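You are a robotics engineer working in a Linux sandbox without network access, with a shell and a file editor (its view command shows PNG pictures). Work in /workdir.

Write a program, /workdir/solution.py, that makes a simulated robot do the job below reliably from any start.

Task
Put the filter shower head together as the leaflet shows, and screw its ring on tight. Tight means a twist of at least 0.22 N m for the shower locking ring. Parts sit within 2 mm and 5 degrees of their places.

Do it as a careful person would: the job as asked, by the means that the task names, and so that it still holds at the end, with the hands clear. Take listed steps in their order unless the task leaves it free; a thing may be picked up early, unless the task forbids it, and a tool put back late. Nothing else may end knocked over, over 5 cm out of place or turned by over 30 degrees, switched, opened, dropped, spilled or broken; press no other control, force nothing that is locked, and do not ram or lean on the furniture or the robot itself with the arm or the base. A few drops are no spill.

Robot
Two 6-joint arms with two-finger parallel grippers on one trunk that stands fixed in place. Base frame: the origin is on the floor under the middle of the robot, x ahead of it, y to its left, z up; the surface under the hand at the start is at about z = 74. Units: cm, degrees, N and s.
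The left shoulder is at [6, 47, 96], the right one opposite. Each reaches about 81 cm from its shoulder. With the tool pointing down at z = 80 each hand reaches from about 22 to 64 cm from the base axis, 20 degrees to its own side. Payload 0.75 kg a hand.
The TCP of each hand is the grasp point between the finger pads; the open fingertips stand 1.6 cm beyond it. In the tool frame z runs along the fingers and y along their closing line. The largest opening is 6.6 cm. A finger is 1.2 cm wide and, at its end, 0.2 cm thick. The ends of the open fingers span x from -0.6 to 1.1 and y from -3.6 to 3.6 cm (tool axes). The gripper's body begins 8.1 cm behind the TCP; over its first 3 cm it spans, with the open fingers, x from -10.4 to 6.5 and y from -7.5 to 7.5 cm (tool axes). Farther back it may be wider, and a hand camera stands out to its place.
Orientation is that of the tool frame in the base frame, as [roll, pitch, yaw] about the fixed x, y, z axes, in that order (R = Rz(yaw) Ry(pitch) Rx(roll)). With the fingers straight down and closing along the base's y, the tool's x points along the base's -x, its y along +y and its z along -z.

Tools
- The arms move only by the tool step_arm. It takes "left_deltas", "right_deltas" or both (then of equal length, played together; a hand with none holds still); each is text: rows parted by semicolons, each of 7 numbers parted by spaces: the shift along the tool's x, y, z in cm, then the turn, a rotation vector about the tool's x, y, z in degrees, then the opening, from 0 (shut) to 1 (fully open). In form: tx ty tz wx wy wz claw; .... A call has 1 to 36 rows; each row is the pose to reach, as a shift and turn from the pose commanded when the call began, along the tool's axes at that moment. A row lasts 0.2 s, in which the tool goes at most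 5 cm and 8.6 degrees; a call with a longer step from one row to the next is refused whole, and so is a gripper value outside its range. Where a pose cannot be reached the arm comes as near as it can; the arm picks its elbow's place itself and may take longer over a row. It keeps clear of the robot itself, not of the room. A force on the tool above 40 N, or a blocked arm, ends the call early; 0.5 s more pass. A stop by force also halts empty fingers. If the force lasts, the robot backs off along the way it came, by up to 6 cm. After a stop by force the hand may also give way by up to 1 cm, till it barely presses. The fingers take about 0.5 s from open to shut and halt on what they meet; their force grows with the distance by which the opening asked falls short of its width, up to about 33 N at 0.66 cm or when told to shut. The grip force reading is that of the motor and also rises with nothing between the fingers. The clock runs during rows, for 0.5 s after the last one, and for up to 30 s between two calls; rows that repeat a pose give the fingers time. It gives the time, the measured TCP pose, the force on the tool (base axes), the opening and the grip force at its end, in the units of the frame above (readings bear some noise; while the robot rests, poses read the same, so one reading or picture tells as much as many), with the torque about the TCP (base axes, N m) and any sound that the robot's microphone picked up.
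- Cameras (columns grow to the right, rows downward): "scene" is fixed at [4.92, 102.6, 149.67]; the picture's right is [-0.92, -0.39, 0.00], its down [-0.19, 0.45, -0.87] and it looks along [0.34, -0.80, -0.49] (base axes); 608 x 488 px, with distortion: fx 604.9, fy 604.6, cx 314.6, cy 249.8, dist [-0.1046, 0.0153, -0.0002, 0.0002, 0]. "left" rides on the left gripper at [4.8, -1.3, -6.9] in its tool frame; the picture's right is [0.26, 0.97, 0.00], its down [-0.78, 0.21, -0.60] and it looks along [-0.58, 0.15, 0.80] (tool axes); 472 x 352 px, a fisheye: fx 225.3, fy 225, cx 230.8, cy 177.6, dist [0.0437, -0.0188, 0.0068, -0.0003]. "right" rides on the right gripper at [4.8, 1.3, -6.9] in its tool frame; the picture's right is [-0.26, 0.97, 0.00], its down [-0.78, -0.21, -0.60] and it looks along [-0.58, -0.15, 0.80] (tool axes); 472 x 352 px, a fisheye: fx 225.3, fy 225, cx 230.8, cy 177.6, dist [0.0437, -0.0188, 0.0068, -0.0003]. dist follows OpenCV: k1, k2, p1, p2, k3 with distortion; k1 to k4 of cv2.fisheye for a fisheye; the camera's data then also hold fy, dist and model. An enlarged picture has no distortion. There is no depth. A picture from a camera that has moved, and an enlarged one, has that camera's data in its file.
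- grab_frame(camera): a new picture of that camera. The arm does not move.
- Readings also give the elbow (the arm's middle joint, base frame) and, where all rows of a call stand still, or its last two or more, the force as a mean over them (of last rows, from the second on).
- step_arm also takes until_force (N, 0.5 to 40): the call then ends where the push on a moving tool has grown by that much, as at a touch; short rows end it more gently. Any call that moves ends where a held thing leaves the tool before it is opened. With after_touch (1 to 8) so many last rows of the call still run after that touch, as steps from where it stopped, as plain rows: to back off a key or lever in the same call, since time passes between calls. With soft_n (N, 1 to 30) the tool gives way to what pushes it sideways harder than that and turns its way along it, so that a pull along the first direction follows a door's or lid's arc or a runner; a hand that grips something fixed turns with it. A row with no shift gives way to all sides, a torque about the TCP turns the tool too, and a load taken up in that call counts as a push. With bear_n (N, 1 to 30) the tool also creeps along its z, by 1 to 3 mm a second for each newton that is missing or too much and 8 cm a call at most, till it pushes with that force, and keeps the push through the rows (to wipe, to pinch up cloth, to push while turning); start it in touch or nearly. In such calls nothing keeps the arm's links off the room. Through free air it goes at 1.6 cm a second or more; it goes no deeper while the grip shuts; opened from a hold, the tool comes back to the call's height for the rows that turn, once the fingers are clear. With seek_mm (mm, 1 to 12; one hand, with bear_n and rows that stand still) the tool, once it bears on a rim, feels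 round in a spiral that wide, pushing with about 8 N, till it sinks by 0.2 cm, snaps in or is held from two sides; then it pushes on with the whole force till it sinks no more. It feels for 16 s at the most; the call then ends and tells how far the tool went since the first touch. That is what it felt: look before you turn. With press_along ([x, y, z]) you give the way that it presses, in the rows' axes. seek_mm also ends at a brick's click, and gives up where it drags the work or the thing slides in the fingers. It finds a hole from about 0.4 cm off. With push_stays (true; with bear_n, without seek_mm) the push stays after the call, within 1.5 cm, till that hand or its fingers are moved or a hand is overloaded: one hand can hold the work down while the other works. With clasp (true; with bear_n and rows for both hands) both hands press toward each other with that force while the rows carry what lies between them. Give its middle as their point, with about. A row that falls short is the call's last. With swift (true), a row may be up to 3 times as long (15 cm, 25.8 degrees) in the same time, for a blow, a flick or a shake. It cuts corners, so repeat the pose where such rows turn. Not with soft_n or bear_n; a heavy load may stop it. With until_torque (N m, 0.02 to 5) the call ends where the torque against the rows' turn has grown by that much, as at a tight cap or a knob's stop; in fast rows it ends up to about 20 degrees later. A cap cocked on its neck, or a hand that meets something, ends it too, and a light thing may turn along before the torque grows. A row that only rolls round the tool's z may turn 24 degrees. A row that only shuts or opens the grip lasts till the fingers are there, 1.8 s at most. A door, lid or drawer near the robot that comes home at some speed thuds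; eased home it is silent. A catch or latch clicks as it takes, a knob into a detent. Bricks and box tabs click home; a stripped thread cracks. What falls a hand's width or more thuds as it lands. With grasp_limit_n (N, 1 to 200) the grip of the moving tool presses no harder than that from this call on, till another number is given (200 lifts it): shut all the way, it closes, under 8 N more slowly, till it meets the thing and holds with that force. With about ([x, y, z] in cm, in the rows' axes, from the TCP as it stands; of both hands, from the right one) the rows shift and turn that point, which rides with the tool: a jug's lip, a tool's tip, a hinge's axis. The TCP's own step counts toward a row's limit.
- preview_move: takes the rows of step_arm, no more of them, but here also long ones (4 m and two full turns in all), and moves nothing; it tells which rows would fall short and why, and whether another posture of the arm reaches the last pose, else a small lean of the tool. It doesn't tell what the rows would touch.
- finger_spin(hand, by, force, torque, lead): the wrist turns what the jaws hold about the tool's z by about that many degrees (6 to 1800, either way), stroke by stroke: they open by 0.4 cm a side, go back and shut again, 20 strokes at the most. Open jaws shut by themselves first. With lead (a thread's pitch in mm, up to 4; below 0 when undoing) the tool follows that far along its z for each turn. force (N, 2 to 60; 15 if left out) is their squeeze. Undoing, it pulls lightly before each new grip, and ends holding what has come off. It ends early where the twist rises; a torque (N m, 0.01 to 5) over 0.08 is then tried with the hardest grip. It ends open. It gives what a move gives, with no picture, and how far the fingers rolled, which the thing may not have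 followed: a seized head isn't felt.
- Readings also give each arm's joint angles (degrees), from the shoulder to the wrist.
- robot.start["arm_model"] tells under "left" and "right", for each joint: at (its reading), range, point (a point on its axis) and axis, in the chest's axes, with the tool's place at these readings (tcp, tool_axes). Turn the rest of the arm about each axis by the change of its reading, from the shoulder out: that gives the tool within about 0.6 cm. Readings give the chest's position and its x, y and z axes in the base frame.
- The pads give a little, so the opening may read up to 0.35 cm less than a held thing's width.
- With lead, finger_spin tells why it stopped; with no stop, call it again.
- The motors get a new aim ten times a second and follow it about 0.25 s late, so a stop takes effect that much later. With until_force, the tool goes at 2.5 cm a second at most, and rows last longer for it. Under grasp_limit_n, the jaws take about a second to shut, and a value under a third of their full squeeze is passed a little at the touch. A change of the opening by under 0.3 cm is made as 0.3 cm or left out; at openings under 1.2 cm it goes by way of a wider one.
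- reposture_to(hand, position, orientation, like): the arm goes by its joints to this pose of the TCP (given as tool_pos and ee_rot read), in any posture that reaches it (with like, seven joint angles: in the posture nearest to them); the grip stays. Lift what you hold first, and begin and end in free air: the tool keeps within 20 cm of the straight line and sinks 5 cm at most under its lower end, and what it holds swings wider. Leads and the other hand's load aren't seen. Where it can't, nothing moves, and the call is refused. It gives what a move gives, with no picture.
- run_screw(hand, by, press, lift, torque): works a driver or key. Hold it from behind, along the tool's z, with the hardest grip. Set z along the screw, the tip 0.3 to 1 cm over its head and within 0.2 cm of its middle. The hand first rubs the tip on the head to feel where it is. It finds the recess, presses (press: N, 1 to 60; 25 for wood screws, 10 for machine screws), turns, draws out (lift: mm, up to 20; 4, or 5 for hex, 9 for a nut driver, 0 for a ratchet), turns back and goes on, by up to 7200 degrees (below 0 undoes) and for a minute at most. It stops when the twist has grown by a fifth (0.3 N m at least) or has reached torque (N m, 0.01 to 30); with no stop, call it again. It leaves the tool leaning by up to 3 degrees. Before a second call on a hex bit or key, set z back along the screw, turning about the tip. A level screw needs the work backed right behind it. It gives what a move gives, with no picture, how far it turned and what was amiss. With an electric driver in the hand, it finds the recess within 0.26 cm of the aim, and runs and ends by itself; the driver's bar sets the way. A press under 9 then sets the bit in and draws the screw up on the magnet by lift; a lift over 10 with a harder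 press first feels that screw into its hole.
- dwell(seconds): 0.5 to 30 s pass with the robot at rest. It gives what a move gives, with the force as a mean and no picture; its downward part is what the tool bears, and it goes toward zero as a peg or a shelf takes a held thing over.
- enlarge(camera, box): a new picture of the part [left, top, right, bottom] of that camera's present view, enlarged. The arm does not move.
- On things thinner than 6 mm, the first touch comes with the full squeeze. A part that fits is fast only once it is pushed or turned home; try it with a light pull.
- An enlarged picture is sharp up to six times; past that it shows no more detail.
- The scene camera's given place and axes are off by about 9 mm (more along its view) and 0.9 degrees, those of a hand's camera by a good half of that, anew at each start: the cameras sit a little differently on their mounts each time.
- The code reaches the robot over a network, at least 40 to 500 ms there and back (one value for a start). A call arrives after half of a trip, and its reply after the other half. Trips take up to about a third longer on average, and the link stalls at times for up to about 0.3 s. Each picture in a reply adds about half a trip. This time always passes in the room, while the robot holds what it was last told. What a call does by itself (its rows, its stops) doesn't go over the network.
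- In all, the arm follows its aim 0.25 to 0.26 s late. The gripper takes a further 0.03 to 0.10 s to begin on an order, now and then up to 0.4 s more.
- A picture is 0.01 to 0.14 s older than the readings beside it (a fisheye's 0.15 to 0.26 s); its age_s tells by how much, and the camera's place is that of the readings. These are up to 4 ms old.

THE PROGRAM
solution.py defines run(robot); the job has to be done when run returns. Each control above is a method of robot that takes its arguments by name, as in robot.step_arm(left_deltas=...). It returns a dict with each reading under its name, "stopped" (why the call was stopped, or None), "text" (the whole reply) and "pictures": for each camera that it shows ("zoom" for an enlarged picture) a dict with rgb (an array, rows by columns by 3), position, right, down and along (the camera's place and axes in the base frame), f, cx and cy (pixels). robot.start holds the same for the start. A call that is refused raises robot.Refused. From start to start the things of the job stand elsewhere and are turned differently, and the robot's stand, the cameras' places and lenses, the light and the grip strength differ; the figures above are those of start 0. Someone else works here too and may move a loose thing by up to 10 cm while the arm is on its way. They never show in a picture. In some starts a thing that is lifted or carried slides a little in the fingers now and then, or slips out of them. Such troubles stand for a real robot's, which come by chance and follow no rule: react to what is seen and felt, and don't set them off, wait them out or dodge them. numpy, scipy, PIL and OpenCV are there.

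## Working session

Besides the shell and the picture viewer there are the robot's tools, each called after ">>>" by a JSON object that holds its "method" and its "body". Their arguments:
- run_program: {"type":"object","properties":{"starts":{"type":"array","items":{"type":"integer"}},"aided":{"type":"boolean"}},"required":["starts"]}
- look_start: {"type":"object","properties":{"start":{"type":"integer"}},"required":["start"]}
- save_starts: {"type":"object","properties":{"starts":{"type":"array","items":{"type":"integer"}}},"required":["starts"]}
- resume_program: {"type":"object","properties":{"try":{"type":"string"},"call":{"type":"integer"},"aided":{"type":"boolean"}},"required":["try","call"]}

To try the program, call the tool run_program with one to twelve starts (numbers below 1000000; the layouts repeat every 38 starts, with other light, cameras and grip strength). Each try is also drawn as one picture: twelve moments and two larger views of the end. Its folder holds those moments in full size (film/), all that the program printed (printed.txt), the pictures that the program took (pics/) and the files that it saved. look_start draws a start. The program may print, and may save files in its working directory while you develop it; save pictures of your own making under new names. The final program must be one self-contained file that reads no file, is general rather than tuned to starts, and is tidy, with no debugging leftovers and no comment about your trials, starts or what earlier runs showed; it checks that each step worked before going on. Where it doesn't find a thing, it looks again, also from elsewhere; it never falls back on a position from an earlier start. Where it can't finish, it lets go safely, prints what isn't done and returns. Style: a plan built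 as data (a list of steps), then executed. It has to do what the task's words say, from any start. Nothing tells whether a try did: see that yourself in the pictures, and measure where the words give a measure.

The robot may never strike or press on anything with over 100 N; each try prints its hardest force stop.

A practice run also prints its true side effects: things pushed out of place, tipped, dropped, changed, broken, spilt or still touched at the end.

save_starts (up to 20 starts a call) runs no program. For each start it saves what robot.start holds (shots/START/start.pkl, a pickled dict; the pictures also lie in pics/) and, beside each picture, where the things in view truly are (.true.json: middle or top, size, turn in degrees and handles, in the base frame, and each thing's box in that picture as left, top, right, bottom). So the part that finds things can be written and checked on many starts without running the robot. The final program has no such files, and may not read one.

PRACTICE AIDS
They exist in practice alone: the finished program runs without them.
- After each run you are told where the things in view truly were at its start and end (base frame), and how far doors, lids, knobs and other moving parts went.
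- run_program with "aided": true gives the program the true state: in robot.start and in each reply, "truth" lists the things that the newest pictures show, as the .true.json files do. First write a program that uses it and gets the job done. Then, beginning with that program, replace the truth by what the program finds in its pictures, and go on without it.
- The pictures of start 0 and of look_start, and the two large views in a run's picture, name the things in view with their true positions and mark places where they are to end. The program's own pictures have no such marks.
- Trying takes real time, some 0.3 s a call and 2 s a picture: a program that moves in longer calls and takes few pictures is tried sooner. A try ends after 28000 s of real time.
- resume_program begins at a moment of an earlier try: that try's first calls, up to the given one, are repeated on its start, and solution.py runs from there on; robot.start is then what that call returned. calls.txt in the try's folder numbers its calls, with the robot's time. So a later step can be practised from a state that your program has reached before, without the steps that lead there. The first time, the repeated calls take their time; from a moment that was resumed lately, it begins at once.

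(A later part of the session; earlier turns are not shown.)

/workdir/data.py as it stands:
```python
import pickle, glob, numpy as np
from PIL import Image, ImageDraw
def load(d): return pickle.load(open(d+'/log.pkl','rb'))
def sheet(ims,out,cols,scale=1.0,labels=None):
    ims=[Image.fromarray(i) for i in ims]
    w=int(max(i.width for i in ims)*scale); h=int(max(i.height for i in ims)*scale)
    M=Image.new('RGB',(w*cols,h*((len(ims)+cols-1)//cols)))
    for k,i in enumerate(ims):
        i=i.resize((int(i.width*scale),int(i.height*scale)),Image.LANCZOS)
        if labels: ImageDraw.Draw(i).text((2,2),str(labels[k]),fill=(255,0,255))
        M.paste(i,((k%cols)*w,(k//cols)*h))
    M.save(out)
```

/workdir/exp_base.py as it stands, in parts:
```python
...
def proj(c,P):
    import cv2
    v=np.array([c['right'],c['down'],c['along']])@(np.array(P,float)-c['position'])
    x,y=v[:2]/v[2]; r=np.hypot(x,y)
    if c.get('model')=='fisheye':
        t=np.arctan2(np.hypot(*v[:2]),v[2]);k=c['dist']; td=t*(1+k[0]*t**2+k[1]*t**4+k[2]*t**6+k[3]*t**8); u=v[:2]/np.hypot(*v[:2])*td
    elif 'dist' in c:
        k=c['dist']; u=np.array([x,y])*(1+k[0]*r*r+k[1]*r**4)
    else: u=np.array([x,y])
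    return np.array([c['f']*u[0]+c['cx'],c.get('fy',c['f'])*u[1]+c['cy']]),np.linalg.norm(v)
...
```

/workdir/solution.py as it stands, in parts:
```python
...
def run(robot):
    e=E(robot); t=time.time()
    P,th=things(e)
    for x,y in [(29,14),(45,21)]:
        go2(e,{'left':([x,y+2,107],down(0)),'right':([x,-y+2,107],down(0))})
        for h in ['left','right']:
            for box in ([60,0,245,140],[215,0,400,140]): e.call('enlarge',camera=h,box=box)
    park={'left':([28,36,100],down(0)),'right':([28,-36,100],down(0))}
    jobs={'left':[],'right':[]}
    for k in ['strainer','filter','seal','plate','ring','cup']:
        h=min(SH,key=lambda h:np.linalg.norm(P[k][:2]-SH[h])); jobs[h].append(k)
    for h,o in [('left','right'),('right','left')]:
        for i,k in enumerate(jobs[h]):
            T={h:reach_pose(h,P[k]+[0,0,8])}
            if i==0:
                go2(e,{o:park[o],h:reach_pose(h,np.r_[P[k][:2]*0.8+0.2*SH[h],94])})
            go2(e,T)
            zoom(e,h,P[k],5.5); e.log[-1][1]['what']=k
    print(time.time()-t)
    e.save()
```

View /tmp/m1.png

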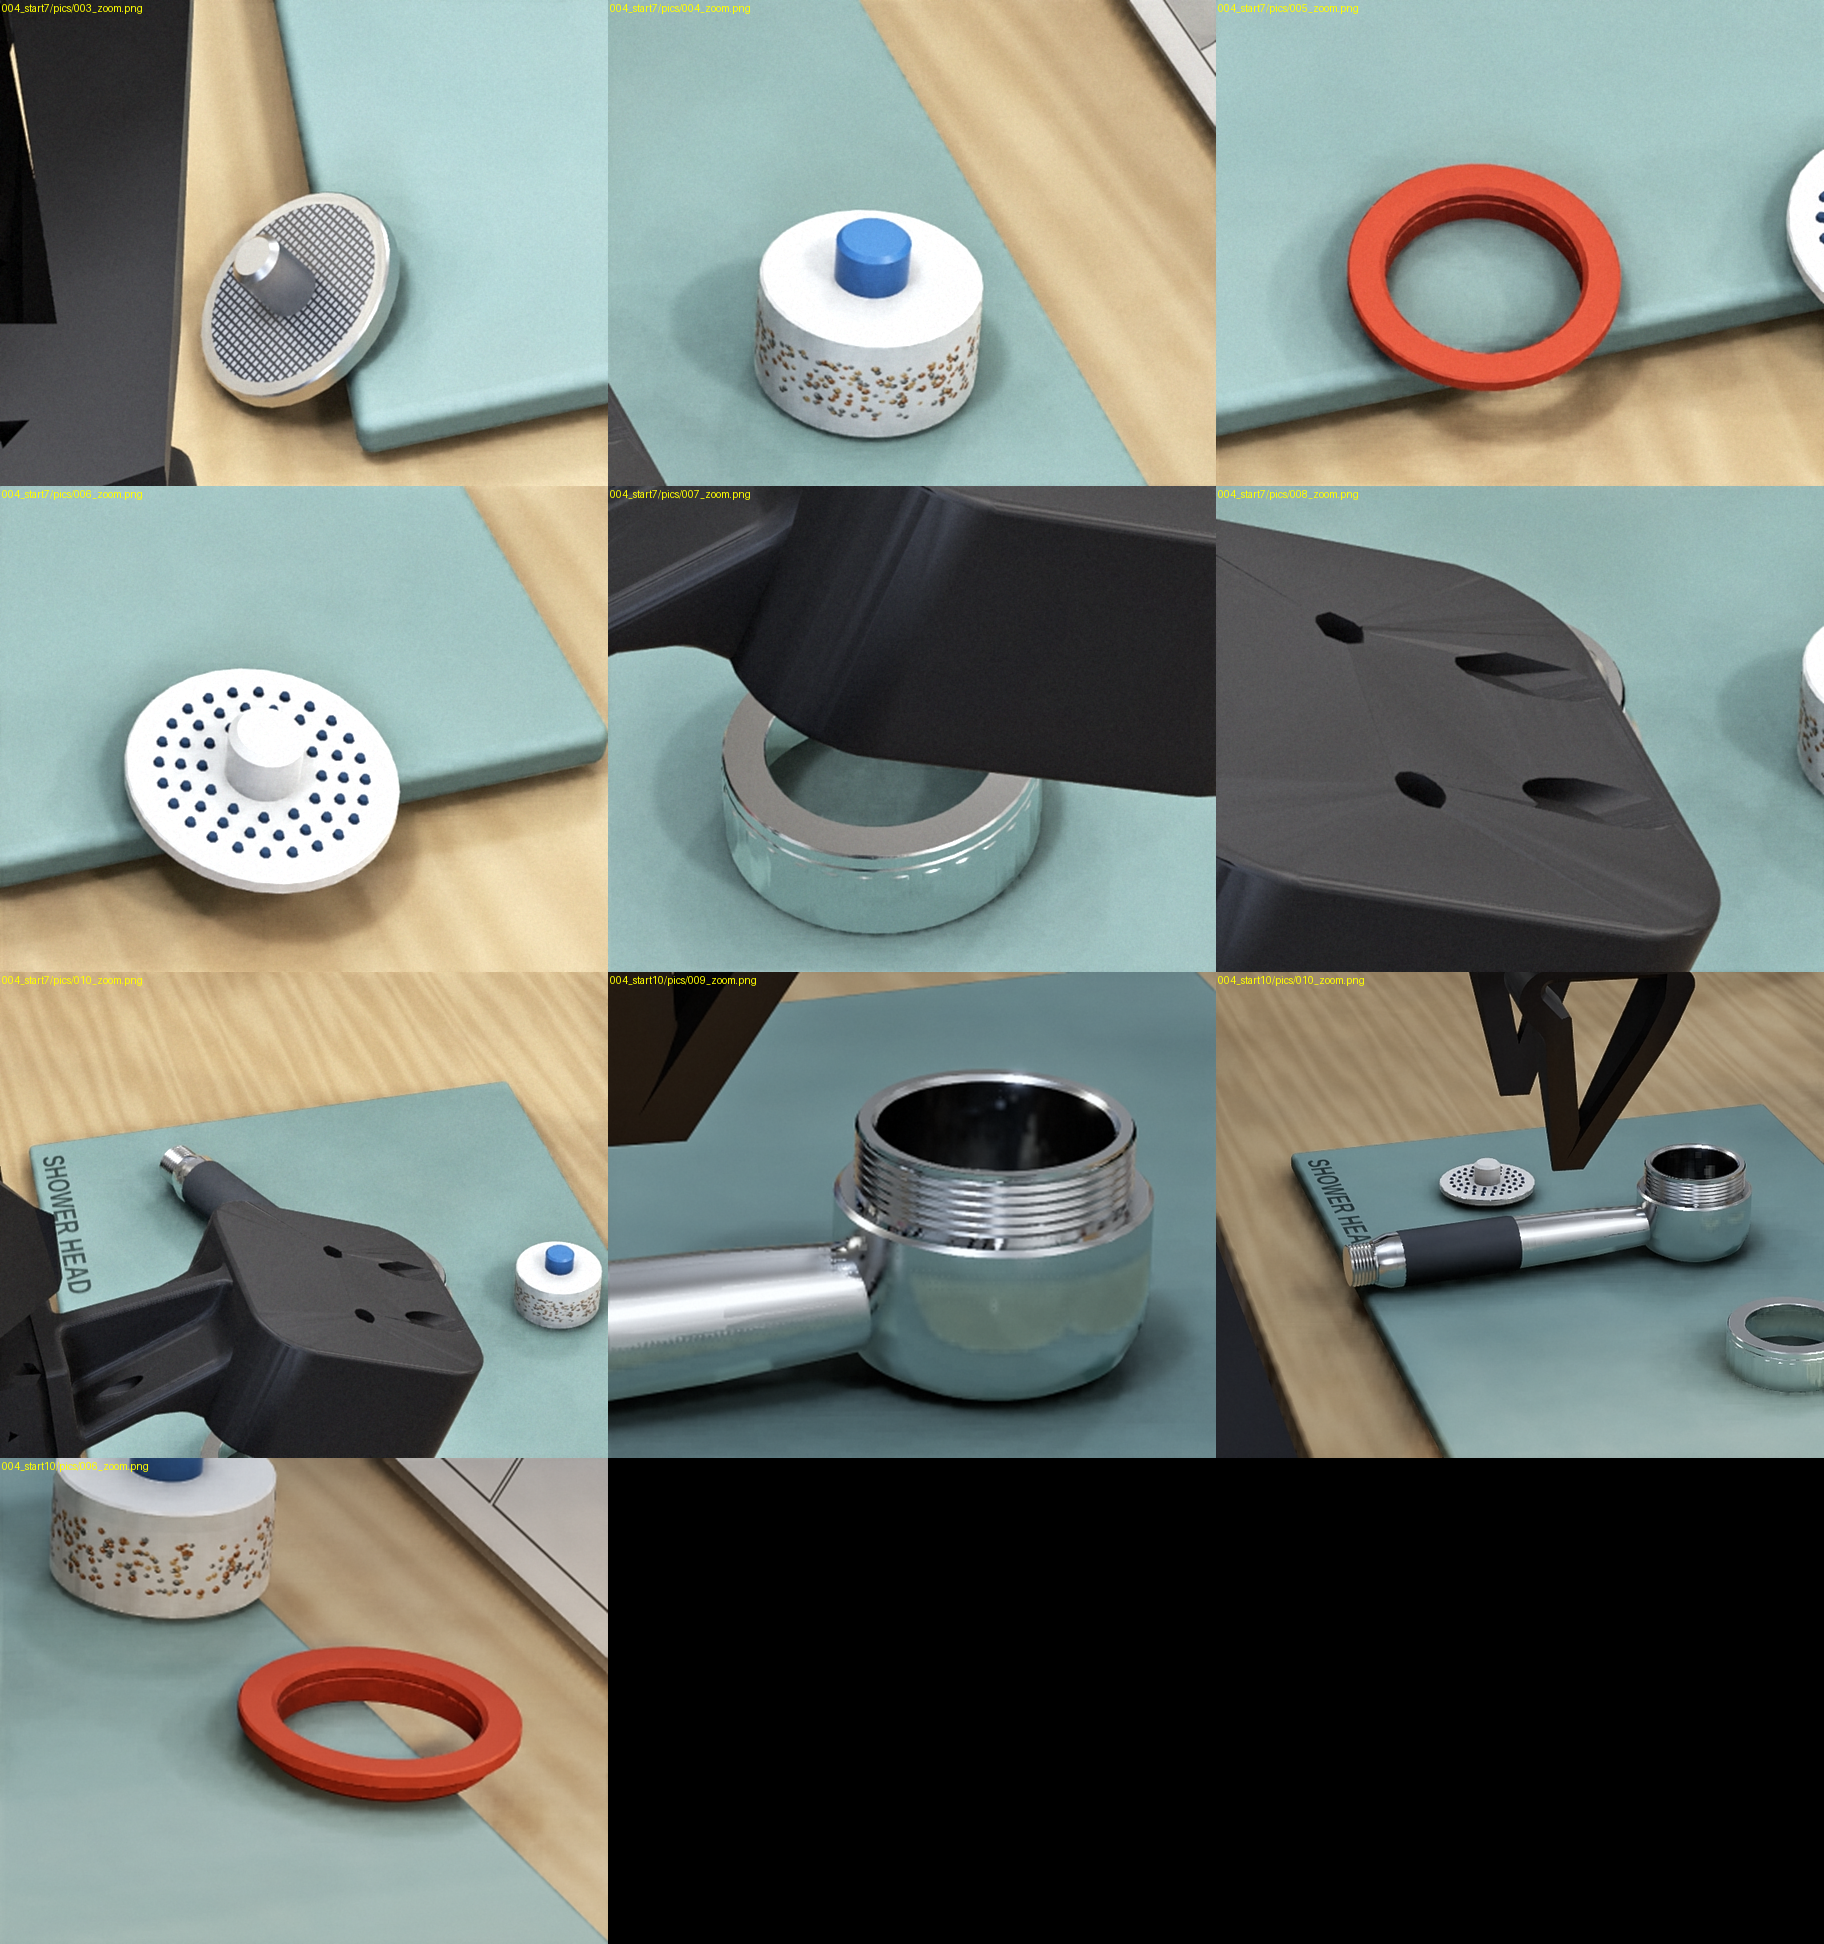

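View /tmp/m2.png

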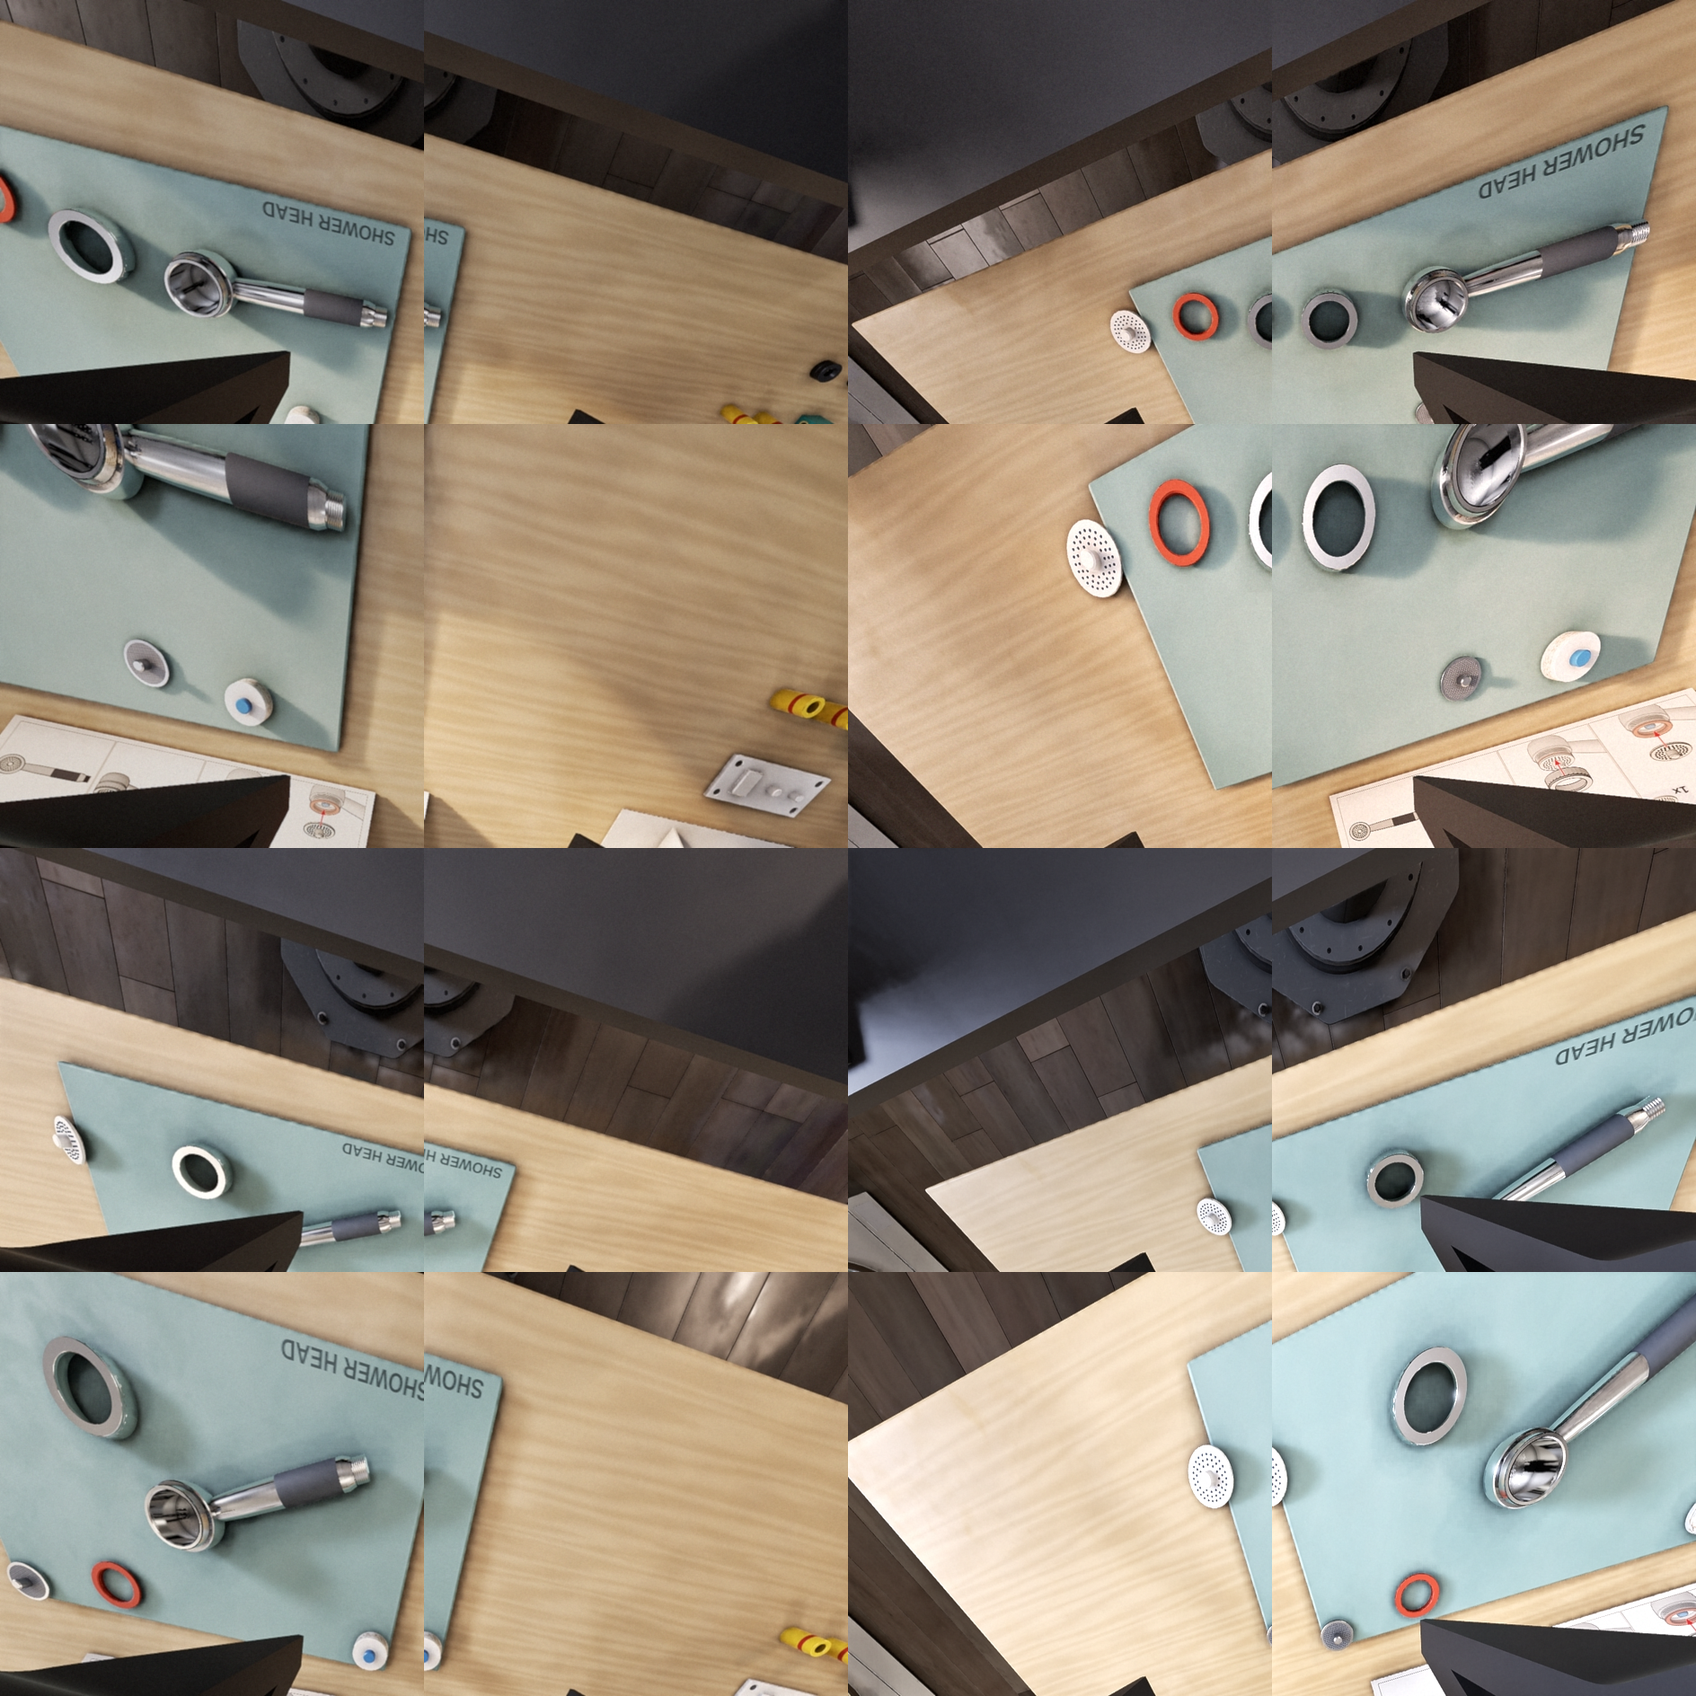

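View /tmp/m3.png

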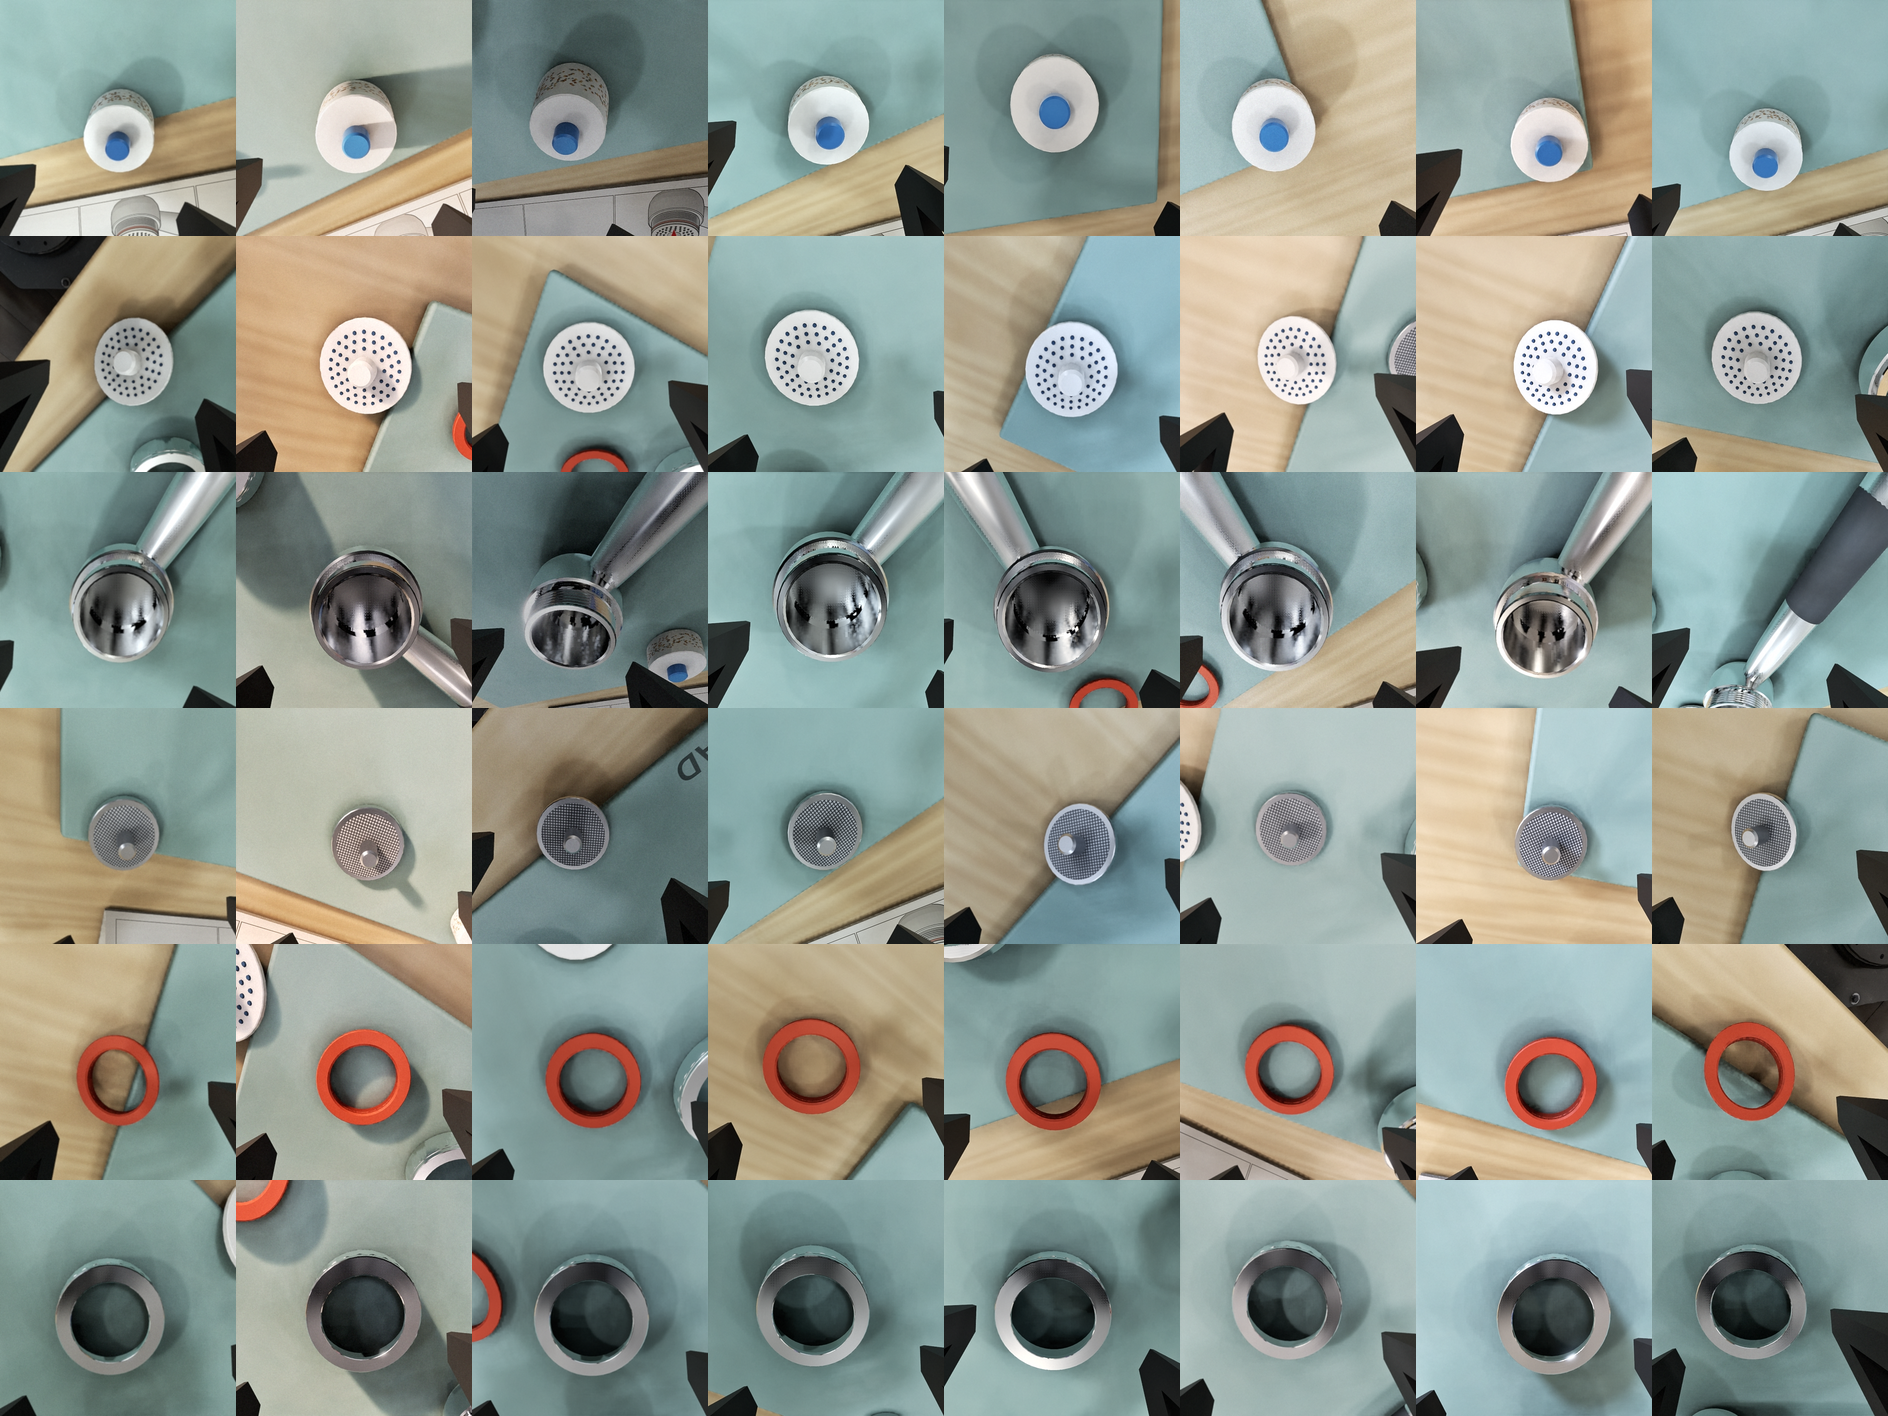

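```bash
mkdir -p /workdir/src; cd /workdir; cat > vis0.py <<'EOF'
import numpy as np, cv2
from scipy.spatial.transform import Rotation as Rot
UP=np.array([0,0,1.])
def unit(v): return v/np.linalg.norm(v,axis=-1,keepdims=True)
# z = 0 on main top face.  circles (r,z); solids (r0,r1,z0,z1)
SH={
 'strainer':dict(c=[(2.1,-.04),(2.1,-.42),(1.82,0),(.5,1.35),(.38,1.45),(.5,0)],s=[(0,2.1,-.42,-.04),(0,.5,0,1.35)],mid=.5),
 'filter':dict(c=[(2.1,-.02),(2.1,-2.15),(.7,.92),(.7,0)],s=[(0,2.1,-2.15,-.02),(0,.7,0,.92)],mid=-.6),
 'seal':dict(c=[(2.45,-.03),(2.45,-.25),(1.8,0),(1.72,-.78)],s=[(1.8,2.45,-.25,-.03),(1.72,2.1,-.78,-.1)],mid=-.4),
 'plate':dict(c=[(2.55,-.03),(2.55,-.25),(.7,1.1),(.7,0)],s=[(0,2.55,-.25,-.03),(0,.7,0,1.1)],mid=.3),
 'ring':dict(c=[(2.8,0),(2.1,0),(2.85,-1.9),(2.1,-.25)],s=[(2.1,2.8,-.25,0),(2.55,2.85,-1.9,-.3)],mid=-1),
 'cup':dict(c=[(2.14,-.08),(2.22,0),(2.38,0),(2.49,-.15),(2.8,-1.45)],s=[(2.14,2.49,-1.4,-.15),(2.22,2.38,-.15,0),(2.14,2.8,-4,-1.45)],mid=-2.3),
}
class View:
    def __init__(s,p):
        s.rgb=p['rgb']; s.eye=np.array(p['position'],float)
        U,_,V=np.linalg.svd(np.array([p['right'],p['down'],p['along']])); s.R=U@V
        s.f=p['f']; s.c=np.array([p['cx'],p['cy']])-0.5
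        lab=cv2.cvtColor(s.rgb.astype(np.float32)/255,cv2.COLOR_RGB2Lab)*np.float32([1,1.5,1.5])
        s.lab=lab=cv2.GaussianBlur(lab,(0,0),0.8)
        gx=cv2.Sobel(lab,-1,1,0,scale=1/8); gy=cv2.Sobel(lab,-1,0,1,scale=1/8)
        s.J=np.dstack([(gx*gx-gy*gy).sum(2),2*(gx*gy).sum(2),(gx*gx+gy*gy).sum(2)])
    def px(s,P):
        v=(P-s.eye)@s.R.T
        return s.f*v[...,:2]/v[...,2:]+s.c
    def at(s,img,uv):
        sh=uv.shape[:-1]; u=uv.reshape(-1,uv.shape[-2],2).astype(np.float32)
        return cv2.remap(img,u,None,cv2.INTER_LINEAR).reshape(sh+img.shape[2:])
def frame(a):
    u=unit(np.cross(a,[1.,0,0])); return u,np.cross(a,u)
def outline(v,m,p,a,n=72):
    u,w=frame(a); t=np.arange(n)*2*np.pi/n
    rad=np.outer(np.cos(t),u)+np.outer(np.sin(t),w); tan=np.cross(a,rad)
    P=[];T=[];I=[]
    for i,(r,z) in enumerate(m['c']):
        st=1 if r>1.2 else 2
        P.append(p+r*rad[::st]+z*a);T.append(tan[::st]);I+= [i]*len(P[-1])
    P=np.vstack(P);T=np.vstack(T);I=np.array(I)
    ok=~hidden(v.eye,P,m,p,a)
    return P[ok],T[ok],I[ok]
def hidden(eye,P,m,p,a,eps=.004):
    z=(P-p)@a; q=P-p-z[:,None]*a; d=eye-P; dz=d@a; s=(d-dz[:,None]*a)/dz[:,None]
    t0=-(q*s).sum(1)/(s*s).sum(1); hid=np.zeros(len(P),bool)
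    R=lambda t:np.linalg.norm(q+s*t[:,None],axis=1)
    for r0,r1,z0,z1 in m['s']:
        lo=np.maximum(z0-z,0); hi=z1-z
        hid|=(hi>lo+eps)&(R(np.clip(t0,lo,hi))<r1-eps)&(np.maximum(R(lo),R(hi))>r0+eps)
    return hid
def normals(v,P,T):
    uv=v.px(P); t=unit(v.px(P+.01*T)-uv); return uv,t[:,::-1]*[1,-1]
def profile(v,uv,n,off):
    J=v.at(v.J,uv[:,None]+n[:,None]*off[:,None])
    return J[...,0]*(n[:,0]**2-n[:,1]**2)[:,None]+J[...,1]*(2*n[:,0]*n[:,1])[:,None],J[...,2]
def edges(v,uv,n,reach,g0=2.):
    off=np.arange(-np.ceil(reach)-1,np.ceil(reach)+1.1,1.)
    e,tot=profile(v,uv,n,off); g=np.sqrt(np.maximum(e,0))
    l,c,r=g[:,:-2],g[:,1:-1],g[:,2:]
    d=off[1:-1]+.5*(l-r)/np.minimum(l-2*c+r,-1e-6)
    q=np.where((c>=l)&(c>r),e[:,1:-1]/(tot[:,1:-1]+g0**2),0)*np.exp(-2*(d/reach)**2)
    k=q.argmax(1); i=np.arange(len(k))
    return np.where(q[i,k]>0,d[i,k],0),np.maximum(q[i,k],0)
def refine(v,m,p,a,reaches=(8,6,4,4,3,3,2,2,2)):
    for reach in reaches:
        P,T,I=outline(v,m,p,a); uv,n=normals(v,P,T)
        d,q=edges(v,uv,n,reach)
        u,w=frame(a)
        moves=[np.broadcast_to(e,P.shape) for e in np.eye(3)]+[np.cross(u,P-p),np.cross(w,P-p)]
        A=np.array([((v.px(P+1e-3*e)-uv)*n).sum(1)/1e-3 for e in moves]).T
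        x=np.linalg.solve((A.T*q)@A+np.eye(5)*5,(A.T*q)@d)
        p=p+x[:3]; a=unit(a+np.cross(x[3]*u+x[4]*w,a))
    return p,a,q.mean()
def search(v,m,p,a,spread,depth,tilt,rng):
    """coarse: translation by correlation for sampled depth & tilt"""
    ray=unit(p-v.eye); dist=np.linalg.norm(p-v.eye)
    x,y=frame(ray); res=.08; N=int((spread+3.2)/res)
    g=np.arange(-N,N+1)*res
    G=p+g[None,:,None]*x+g[:,None,None]*y
    lab=v.at(cv2.GaussianBlur(v.lab,(0,0),.4*res*v.f/dist),v.px(G))
    gx=cv2.Sobel(lab,-1,1,0,scale=1/8); gy=cv2.Sobel(lab,-1,0,1,scale=1/8)
    den=(gx*gx+gy*gy).sum(2)+4**2
    AB=np.dstack([(gx*gx-gy*gy).sum(2)/den,2*(gx*gy).sum(2)/den])
    out=[]; M=int(3.2/res); u,w=frame(a)
    tl=[a]+[unit(a+np.tan(np.radians(t))*(np.cos(f)*u+np.sin(f)*w)) for t in tilt for f in np.arange(8)*np.pi/4]
    for b in tl:
        P,T,I=outline(v,m,p,b,120)
        for s in depth:
            def flat(P):
                D=P+ray*s-v.eye; return np.stack([D@x,D@y],1)/(D@ray)[:,None]*dist/res
            uv=flat(P); t=unit(flat(P+.01*T)-uv); k=np.clip(np.round(uv).astype(int)+M,0,2*M)
            K=np.zeros((2*M+1,2*M+1,2),np.float32)
            np.add.at(K,(k[:,1],k[:,0]),np.stack([t[:,1]**2-t[:,0]**2,-2*t[:,0]*t[:,1]],1))
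            S=cv2.matchTemplate(AB,K,cv2.TM_CCORR)/len(P)
            _,sc,_,(i,j)=cv2.minMaxLoc(S)
            c=p+(i+M-N)*res*x+(j+M-N)*res*y
            out.append((sc,v.eye+(c-v.eye)*(1+s/dist),b))
    out.sort(key=lambda o:-o[0]); return out
def draw(v,m,p,a,sc=2,crop=3.6):
    P,T,I=outline(v,m,p,a,60); c=v.px(p); h=crop*v.f/((p-v.eye)@v.R[2]); k=240*sc/2/h
    Mx=np.array([[k,0,120*sc-k*c[0]],[0,k,120*sc-k*c[1]]])
    im=cv2.warpAffine(v.rgb,Mx,(240*sc,240*sc),flags=cv2.INTER_CUBIC)
    for u in v.px(P)*k+Mx[:,2]: cv2.circle(im,(int(u[0]*16),int(u[1]*16)),14,(255,0,255),-1,cv2.LINE_AA,4)
    return im
EOF
cat > t1.py <<'EOF'
from data import *; from vis0 import *; import time
res=[];ims={}
for s in [0,2,3,5,9,12,16,19]:
    st,log=load(f'runs/005_start{s}')
    for n,k,r in log:
        if n=='step_arm': last=r
        if 'what' in k:
            w=k['what']; th={t['name'].split()[-1]:t for t in r['truth']}
            t=th['body' if w=='cup' else w]; c=np.array(t['centre'])
            if w=='cup': a=np.radians(t['yaw']); c=c+7.6*np.array([np.cos(a),np.sin(a),0])
            if s==19 and w=='cup': continue
            v=View(r['pictures']['zoom']); m=SH[w]; p0=c-m['mid']*UP
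            t0=time.time()
            cand=search(v,m,p0,UP,3.5,np.arange(-2,2.1,.5),[15,30] if t['tilt'] else [8],None)
            f=max((refine(v,m,p,a) for _,p,a in cand[:8]),key=lambda o:o[2])
            p,a,q=f; h=k['camera']
            print(s,w,h,'q%.2f'%q,'err',(p+m['mid']*a-c).round(2),'axis',np.degrees(np.arcsin(a[:2])).round(1),t['tilt'],np.round(last[h+'_joint angles']).astype(int)[[0,1,3,5]],'%.1fs'%(time.time()-t0))
            res.append(dict(s=s,w=w,h=h,p=p,a=a,c=c,tilt=t['tilt'],pic=r['pictures']['zoom'],last=last)); ims.setdefault(w,[]).append(draw(v,m,p,a))
pickle.dump(res,open('fits.pkl','wb'))
sheet(sum([x[:4] for x in ims.values()],[]),'/tmp/m1.png',6,0.66)
sheet(ims['cup'],'/tmp/m2.png',4,1)
EOF
python3 t1.py
```

```text
0 filter left q0.75 err [ 0.39 -0.02 -1.24] axis [-0.2 -1.6] 0 [31 51 52 62] 0.4s
0 plate left q0.71 err [ 0.31  0.34 -1.31] axis [-32.2  -0.5] 33 [61 41 75 66] 0.5s
0 cup left q0.50 err [ 0.23  0.2  -1.07] axis [-1.5  0.4] 0 [45 47 52 76] 0.3s
0 strainer right q0.52 err [ 0.6   0.32 -0.73] axis [-3.   2.5] 0 [34 53 51 55] 0.3s
0 seal right q0.54 err [ 0.26 -0.   -0.32] axis [ -2.7 -21.4] 25 [36 45 68 68] 0.6s
0 ring right q0.55 err [ 0.57 -0.21 -0.23] axis [-2.9  2.4] 0 [54 49 51 79] 0.4s
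2 filter left q0.71 err [-0.23  0.29  0.23] axis [1.1 1.1] 0 [41 51 52 69] 0.3s
2 strainer right q0.50 err [ 0.09  0.54 -0.17] axis [-1.3 -1.1] 0 [46 54 46 65] 0.3s
2 seal right q0.55 err [-0.26  0.32  0.22] axis [-2.5 -4.8] 0 [ 45  18 114  48] 0.3s
2 plate right q0.77 err [-0.09  0.33 -0.09] axis [ -0.8 -12.4] 12 [ 35   9 127  44] 0.5s
2 ring right q0.56 err [-0.37  0.29  0.51] axis [ 0.6 -1.7] 0 [50 27 94 59] 0.3s
2 cup right q0.45 err [-0.33  0.42  0.46] axis [-5.6 -8.3] 0 [57 44 62 74] 0.4s
3 strainer left q0.63 err [-0.55 -0.94 -0.93] axis [0.4 2.3] 0 [54 48 59 74] 0.4s
3 filter left q0.71 err [ 0.54 -0.9  -0.07] axis [-0.7  1.2] 0 [38 55 51 37] 0.4s
3 cup left q0.49 err [-0.21 -0.67 -0.06] axis [0.2 0.6] 0 [45 55 50 49] 0.4s
3 seal right q0.55 err [0.08 0.11 0.27] axis [-2. -1.] 0 [38 44 65 71] 0.4s
3 plate right q0.76 err [ 0.21  0.02 -0.19] axis [-0.3 -1.3] 0 [40 32 90 60] 0.4s
3 ring right q0.53 err [-0.01  0.01  0.44] axis [ 0.7 -1.3] 0 [46 47 55 76] 0.3s
5 strainer left q0.60 err [-0.41  0.44 -0.12] axis [3.3 2.5] 0 [41 53 48 70] 0.5s
5 filter left q0.81 err [-0.41  0.35 -0.02] axis [2.7 2.3] 0 [30 38 78 65] 0.4s
5 cup left q0.47 err [-0.42  0.48  0.26] axis [1.4 3.1] 0 [50 30 86 63] 0.5s
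5 seal right q0.57 err [ 0.06 -0.85  0.17] axis [-0.9  0.3] 0 [ 49  14 121  45] 0.4s
5 plate right q0.76 err [ 0.3  -0.91 -0.31] axis [-0.3  1.5] 0 [53 34 83 63] 0.5s
5 ring right q0.56 err [ 0.09 -0.85  0.06] axis [0.6 1.9] 0 [48 53 48 73] 0.4s
9 filter left q0.06 err [ 3.28  2.59 -1.09] axis [ 5.8 12.1] 0 [22 34 78 67] 0.4s
9 seal left q0.54 err [-0.36 -0.35  0.76] axis [-4.4  2.9] 0 [32 52 50 68] 0.4s
9 ring left q0.58 err [-0.47 -0.19  0.73] axis [-1.   2.7] 0 [49 52 52 73] 0.4s
9 cup left q0.51 err [-0.18 -0.39  0.5 ] axis [-3.8  2.5] 0 [38 43 63 74] 0.5s
9 strainer right q0.65 err [-0.3   0.48  0.22] axis [ -1.4 -33.5] 32 [50 33 84 62] 0.7s
9 plate right q0.72 err [-0.25  0.31  0.34] axis [-0.1 -3.2] 0 [41 54 46 72] 0.5s
12 filter left q0.83 err [-0.72 -1.18  0.21] axis [-0.   4.7] 0 [28 34 79 66] 0.5s
12 cup left q0.51 err [-0.89 -1.02  0.51] axis [-0.2  6.4] 0 [42 51 48 74] 0.5s
12 strainer right q0.50 err [ 0.19 -0.5  -1.5 ] axis [1.7 0.1] 0 [46 29 91 60] 0.5s
12 seal right q0.54 err [ 0.51 -0.54 -0.84] axis [-0.6  0.1] 0 [45 54 48 60] 0.4s
12 plate right q0.64 err [ 0.11 -0.52 -1.36] axis [  2.4 -21.2] 22 [36 29 96 55] 0.6s
12 ring right q0.57 err [ 0.09 -0.75 -0.68] axis [0.8 0. ] 0 [57 34 80 65] 0.4s
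16 filter left q0.80 err [ 0.71  0.56 -0.36] axis [-1.3 -2.4] 0 [27 52 48 80] 0.4s
16 cup left q0.50 err [0.63 0.45 0.07] axis [-1.1 -3.3] 0 [49 51 50 66] 0.3s
16 strainer right q0.57 err [ 0.01  0.77 -0.24] axis [-1.2 -2.5] 0 [28 52 48 73] 0.3s
16 seal right q0.55 err [-0.17  0.67  0.39] axis [-2.3 -4.4] 0 [37 54 48 63] 0.4s
16 plate right q0.68 err [-0.29  0.77 -0.21] axis [ -0.6 -29.2] 28 [ 36  25 102  54] 0.6s
16 ring right q0.58 err [-0.65  0.8   0.44] axis [-0.7 -2.9] 0 [50 38 71 69] 0.4s
19 filter left q0.80 err [ 0.91 -0.54 -0.34] axis [-0.9 -0.2] 0 [34 52 49 72] 0.3s
19 strainer right q0.70 err [ 0.12 -0.83 -0.88] axis [  3.7 -26.8] 29 [ 37  21 106  54] 0.6s
19 seal right q0.57 err [ 0.27 -0.99 -0.13] axis [-27.7  -3.4] 33 [ 52  24 101  54] 0.7s
19 plate right q0.74 err [ 0.1  -0.92 -0.74] axis [0.3 1.2] 0 [35 51 51 73] 0.4s
19 ring right q0.57 err [ 0.03 -1.   -0.05] axis [0.9 0.9] 0 [48 42 71 68] 0.4s
```

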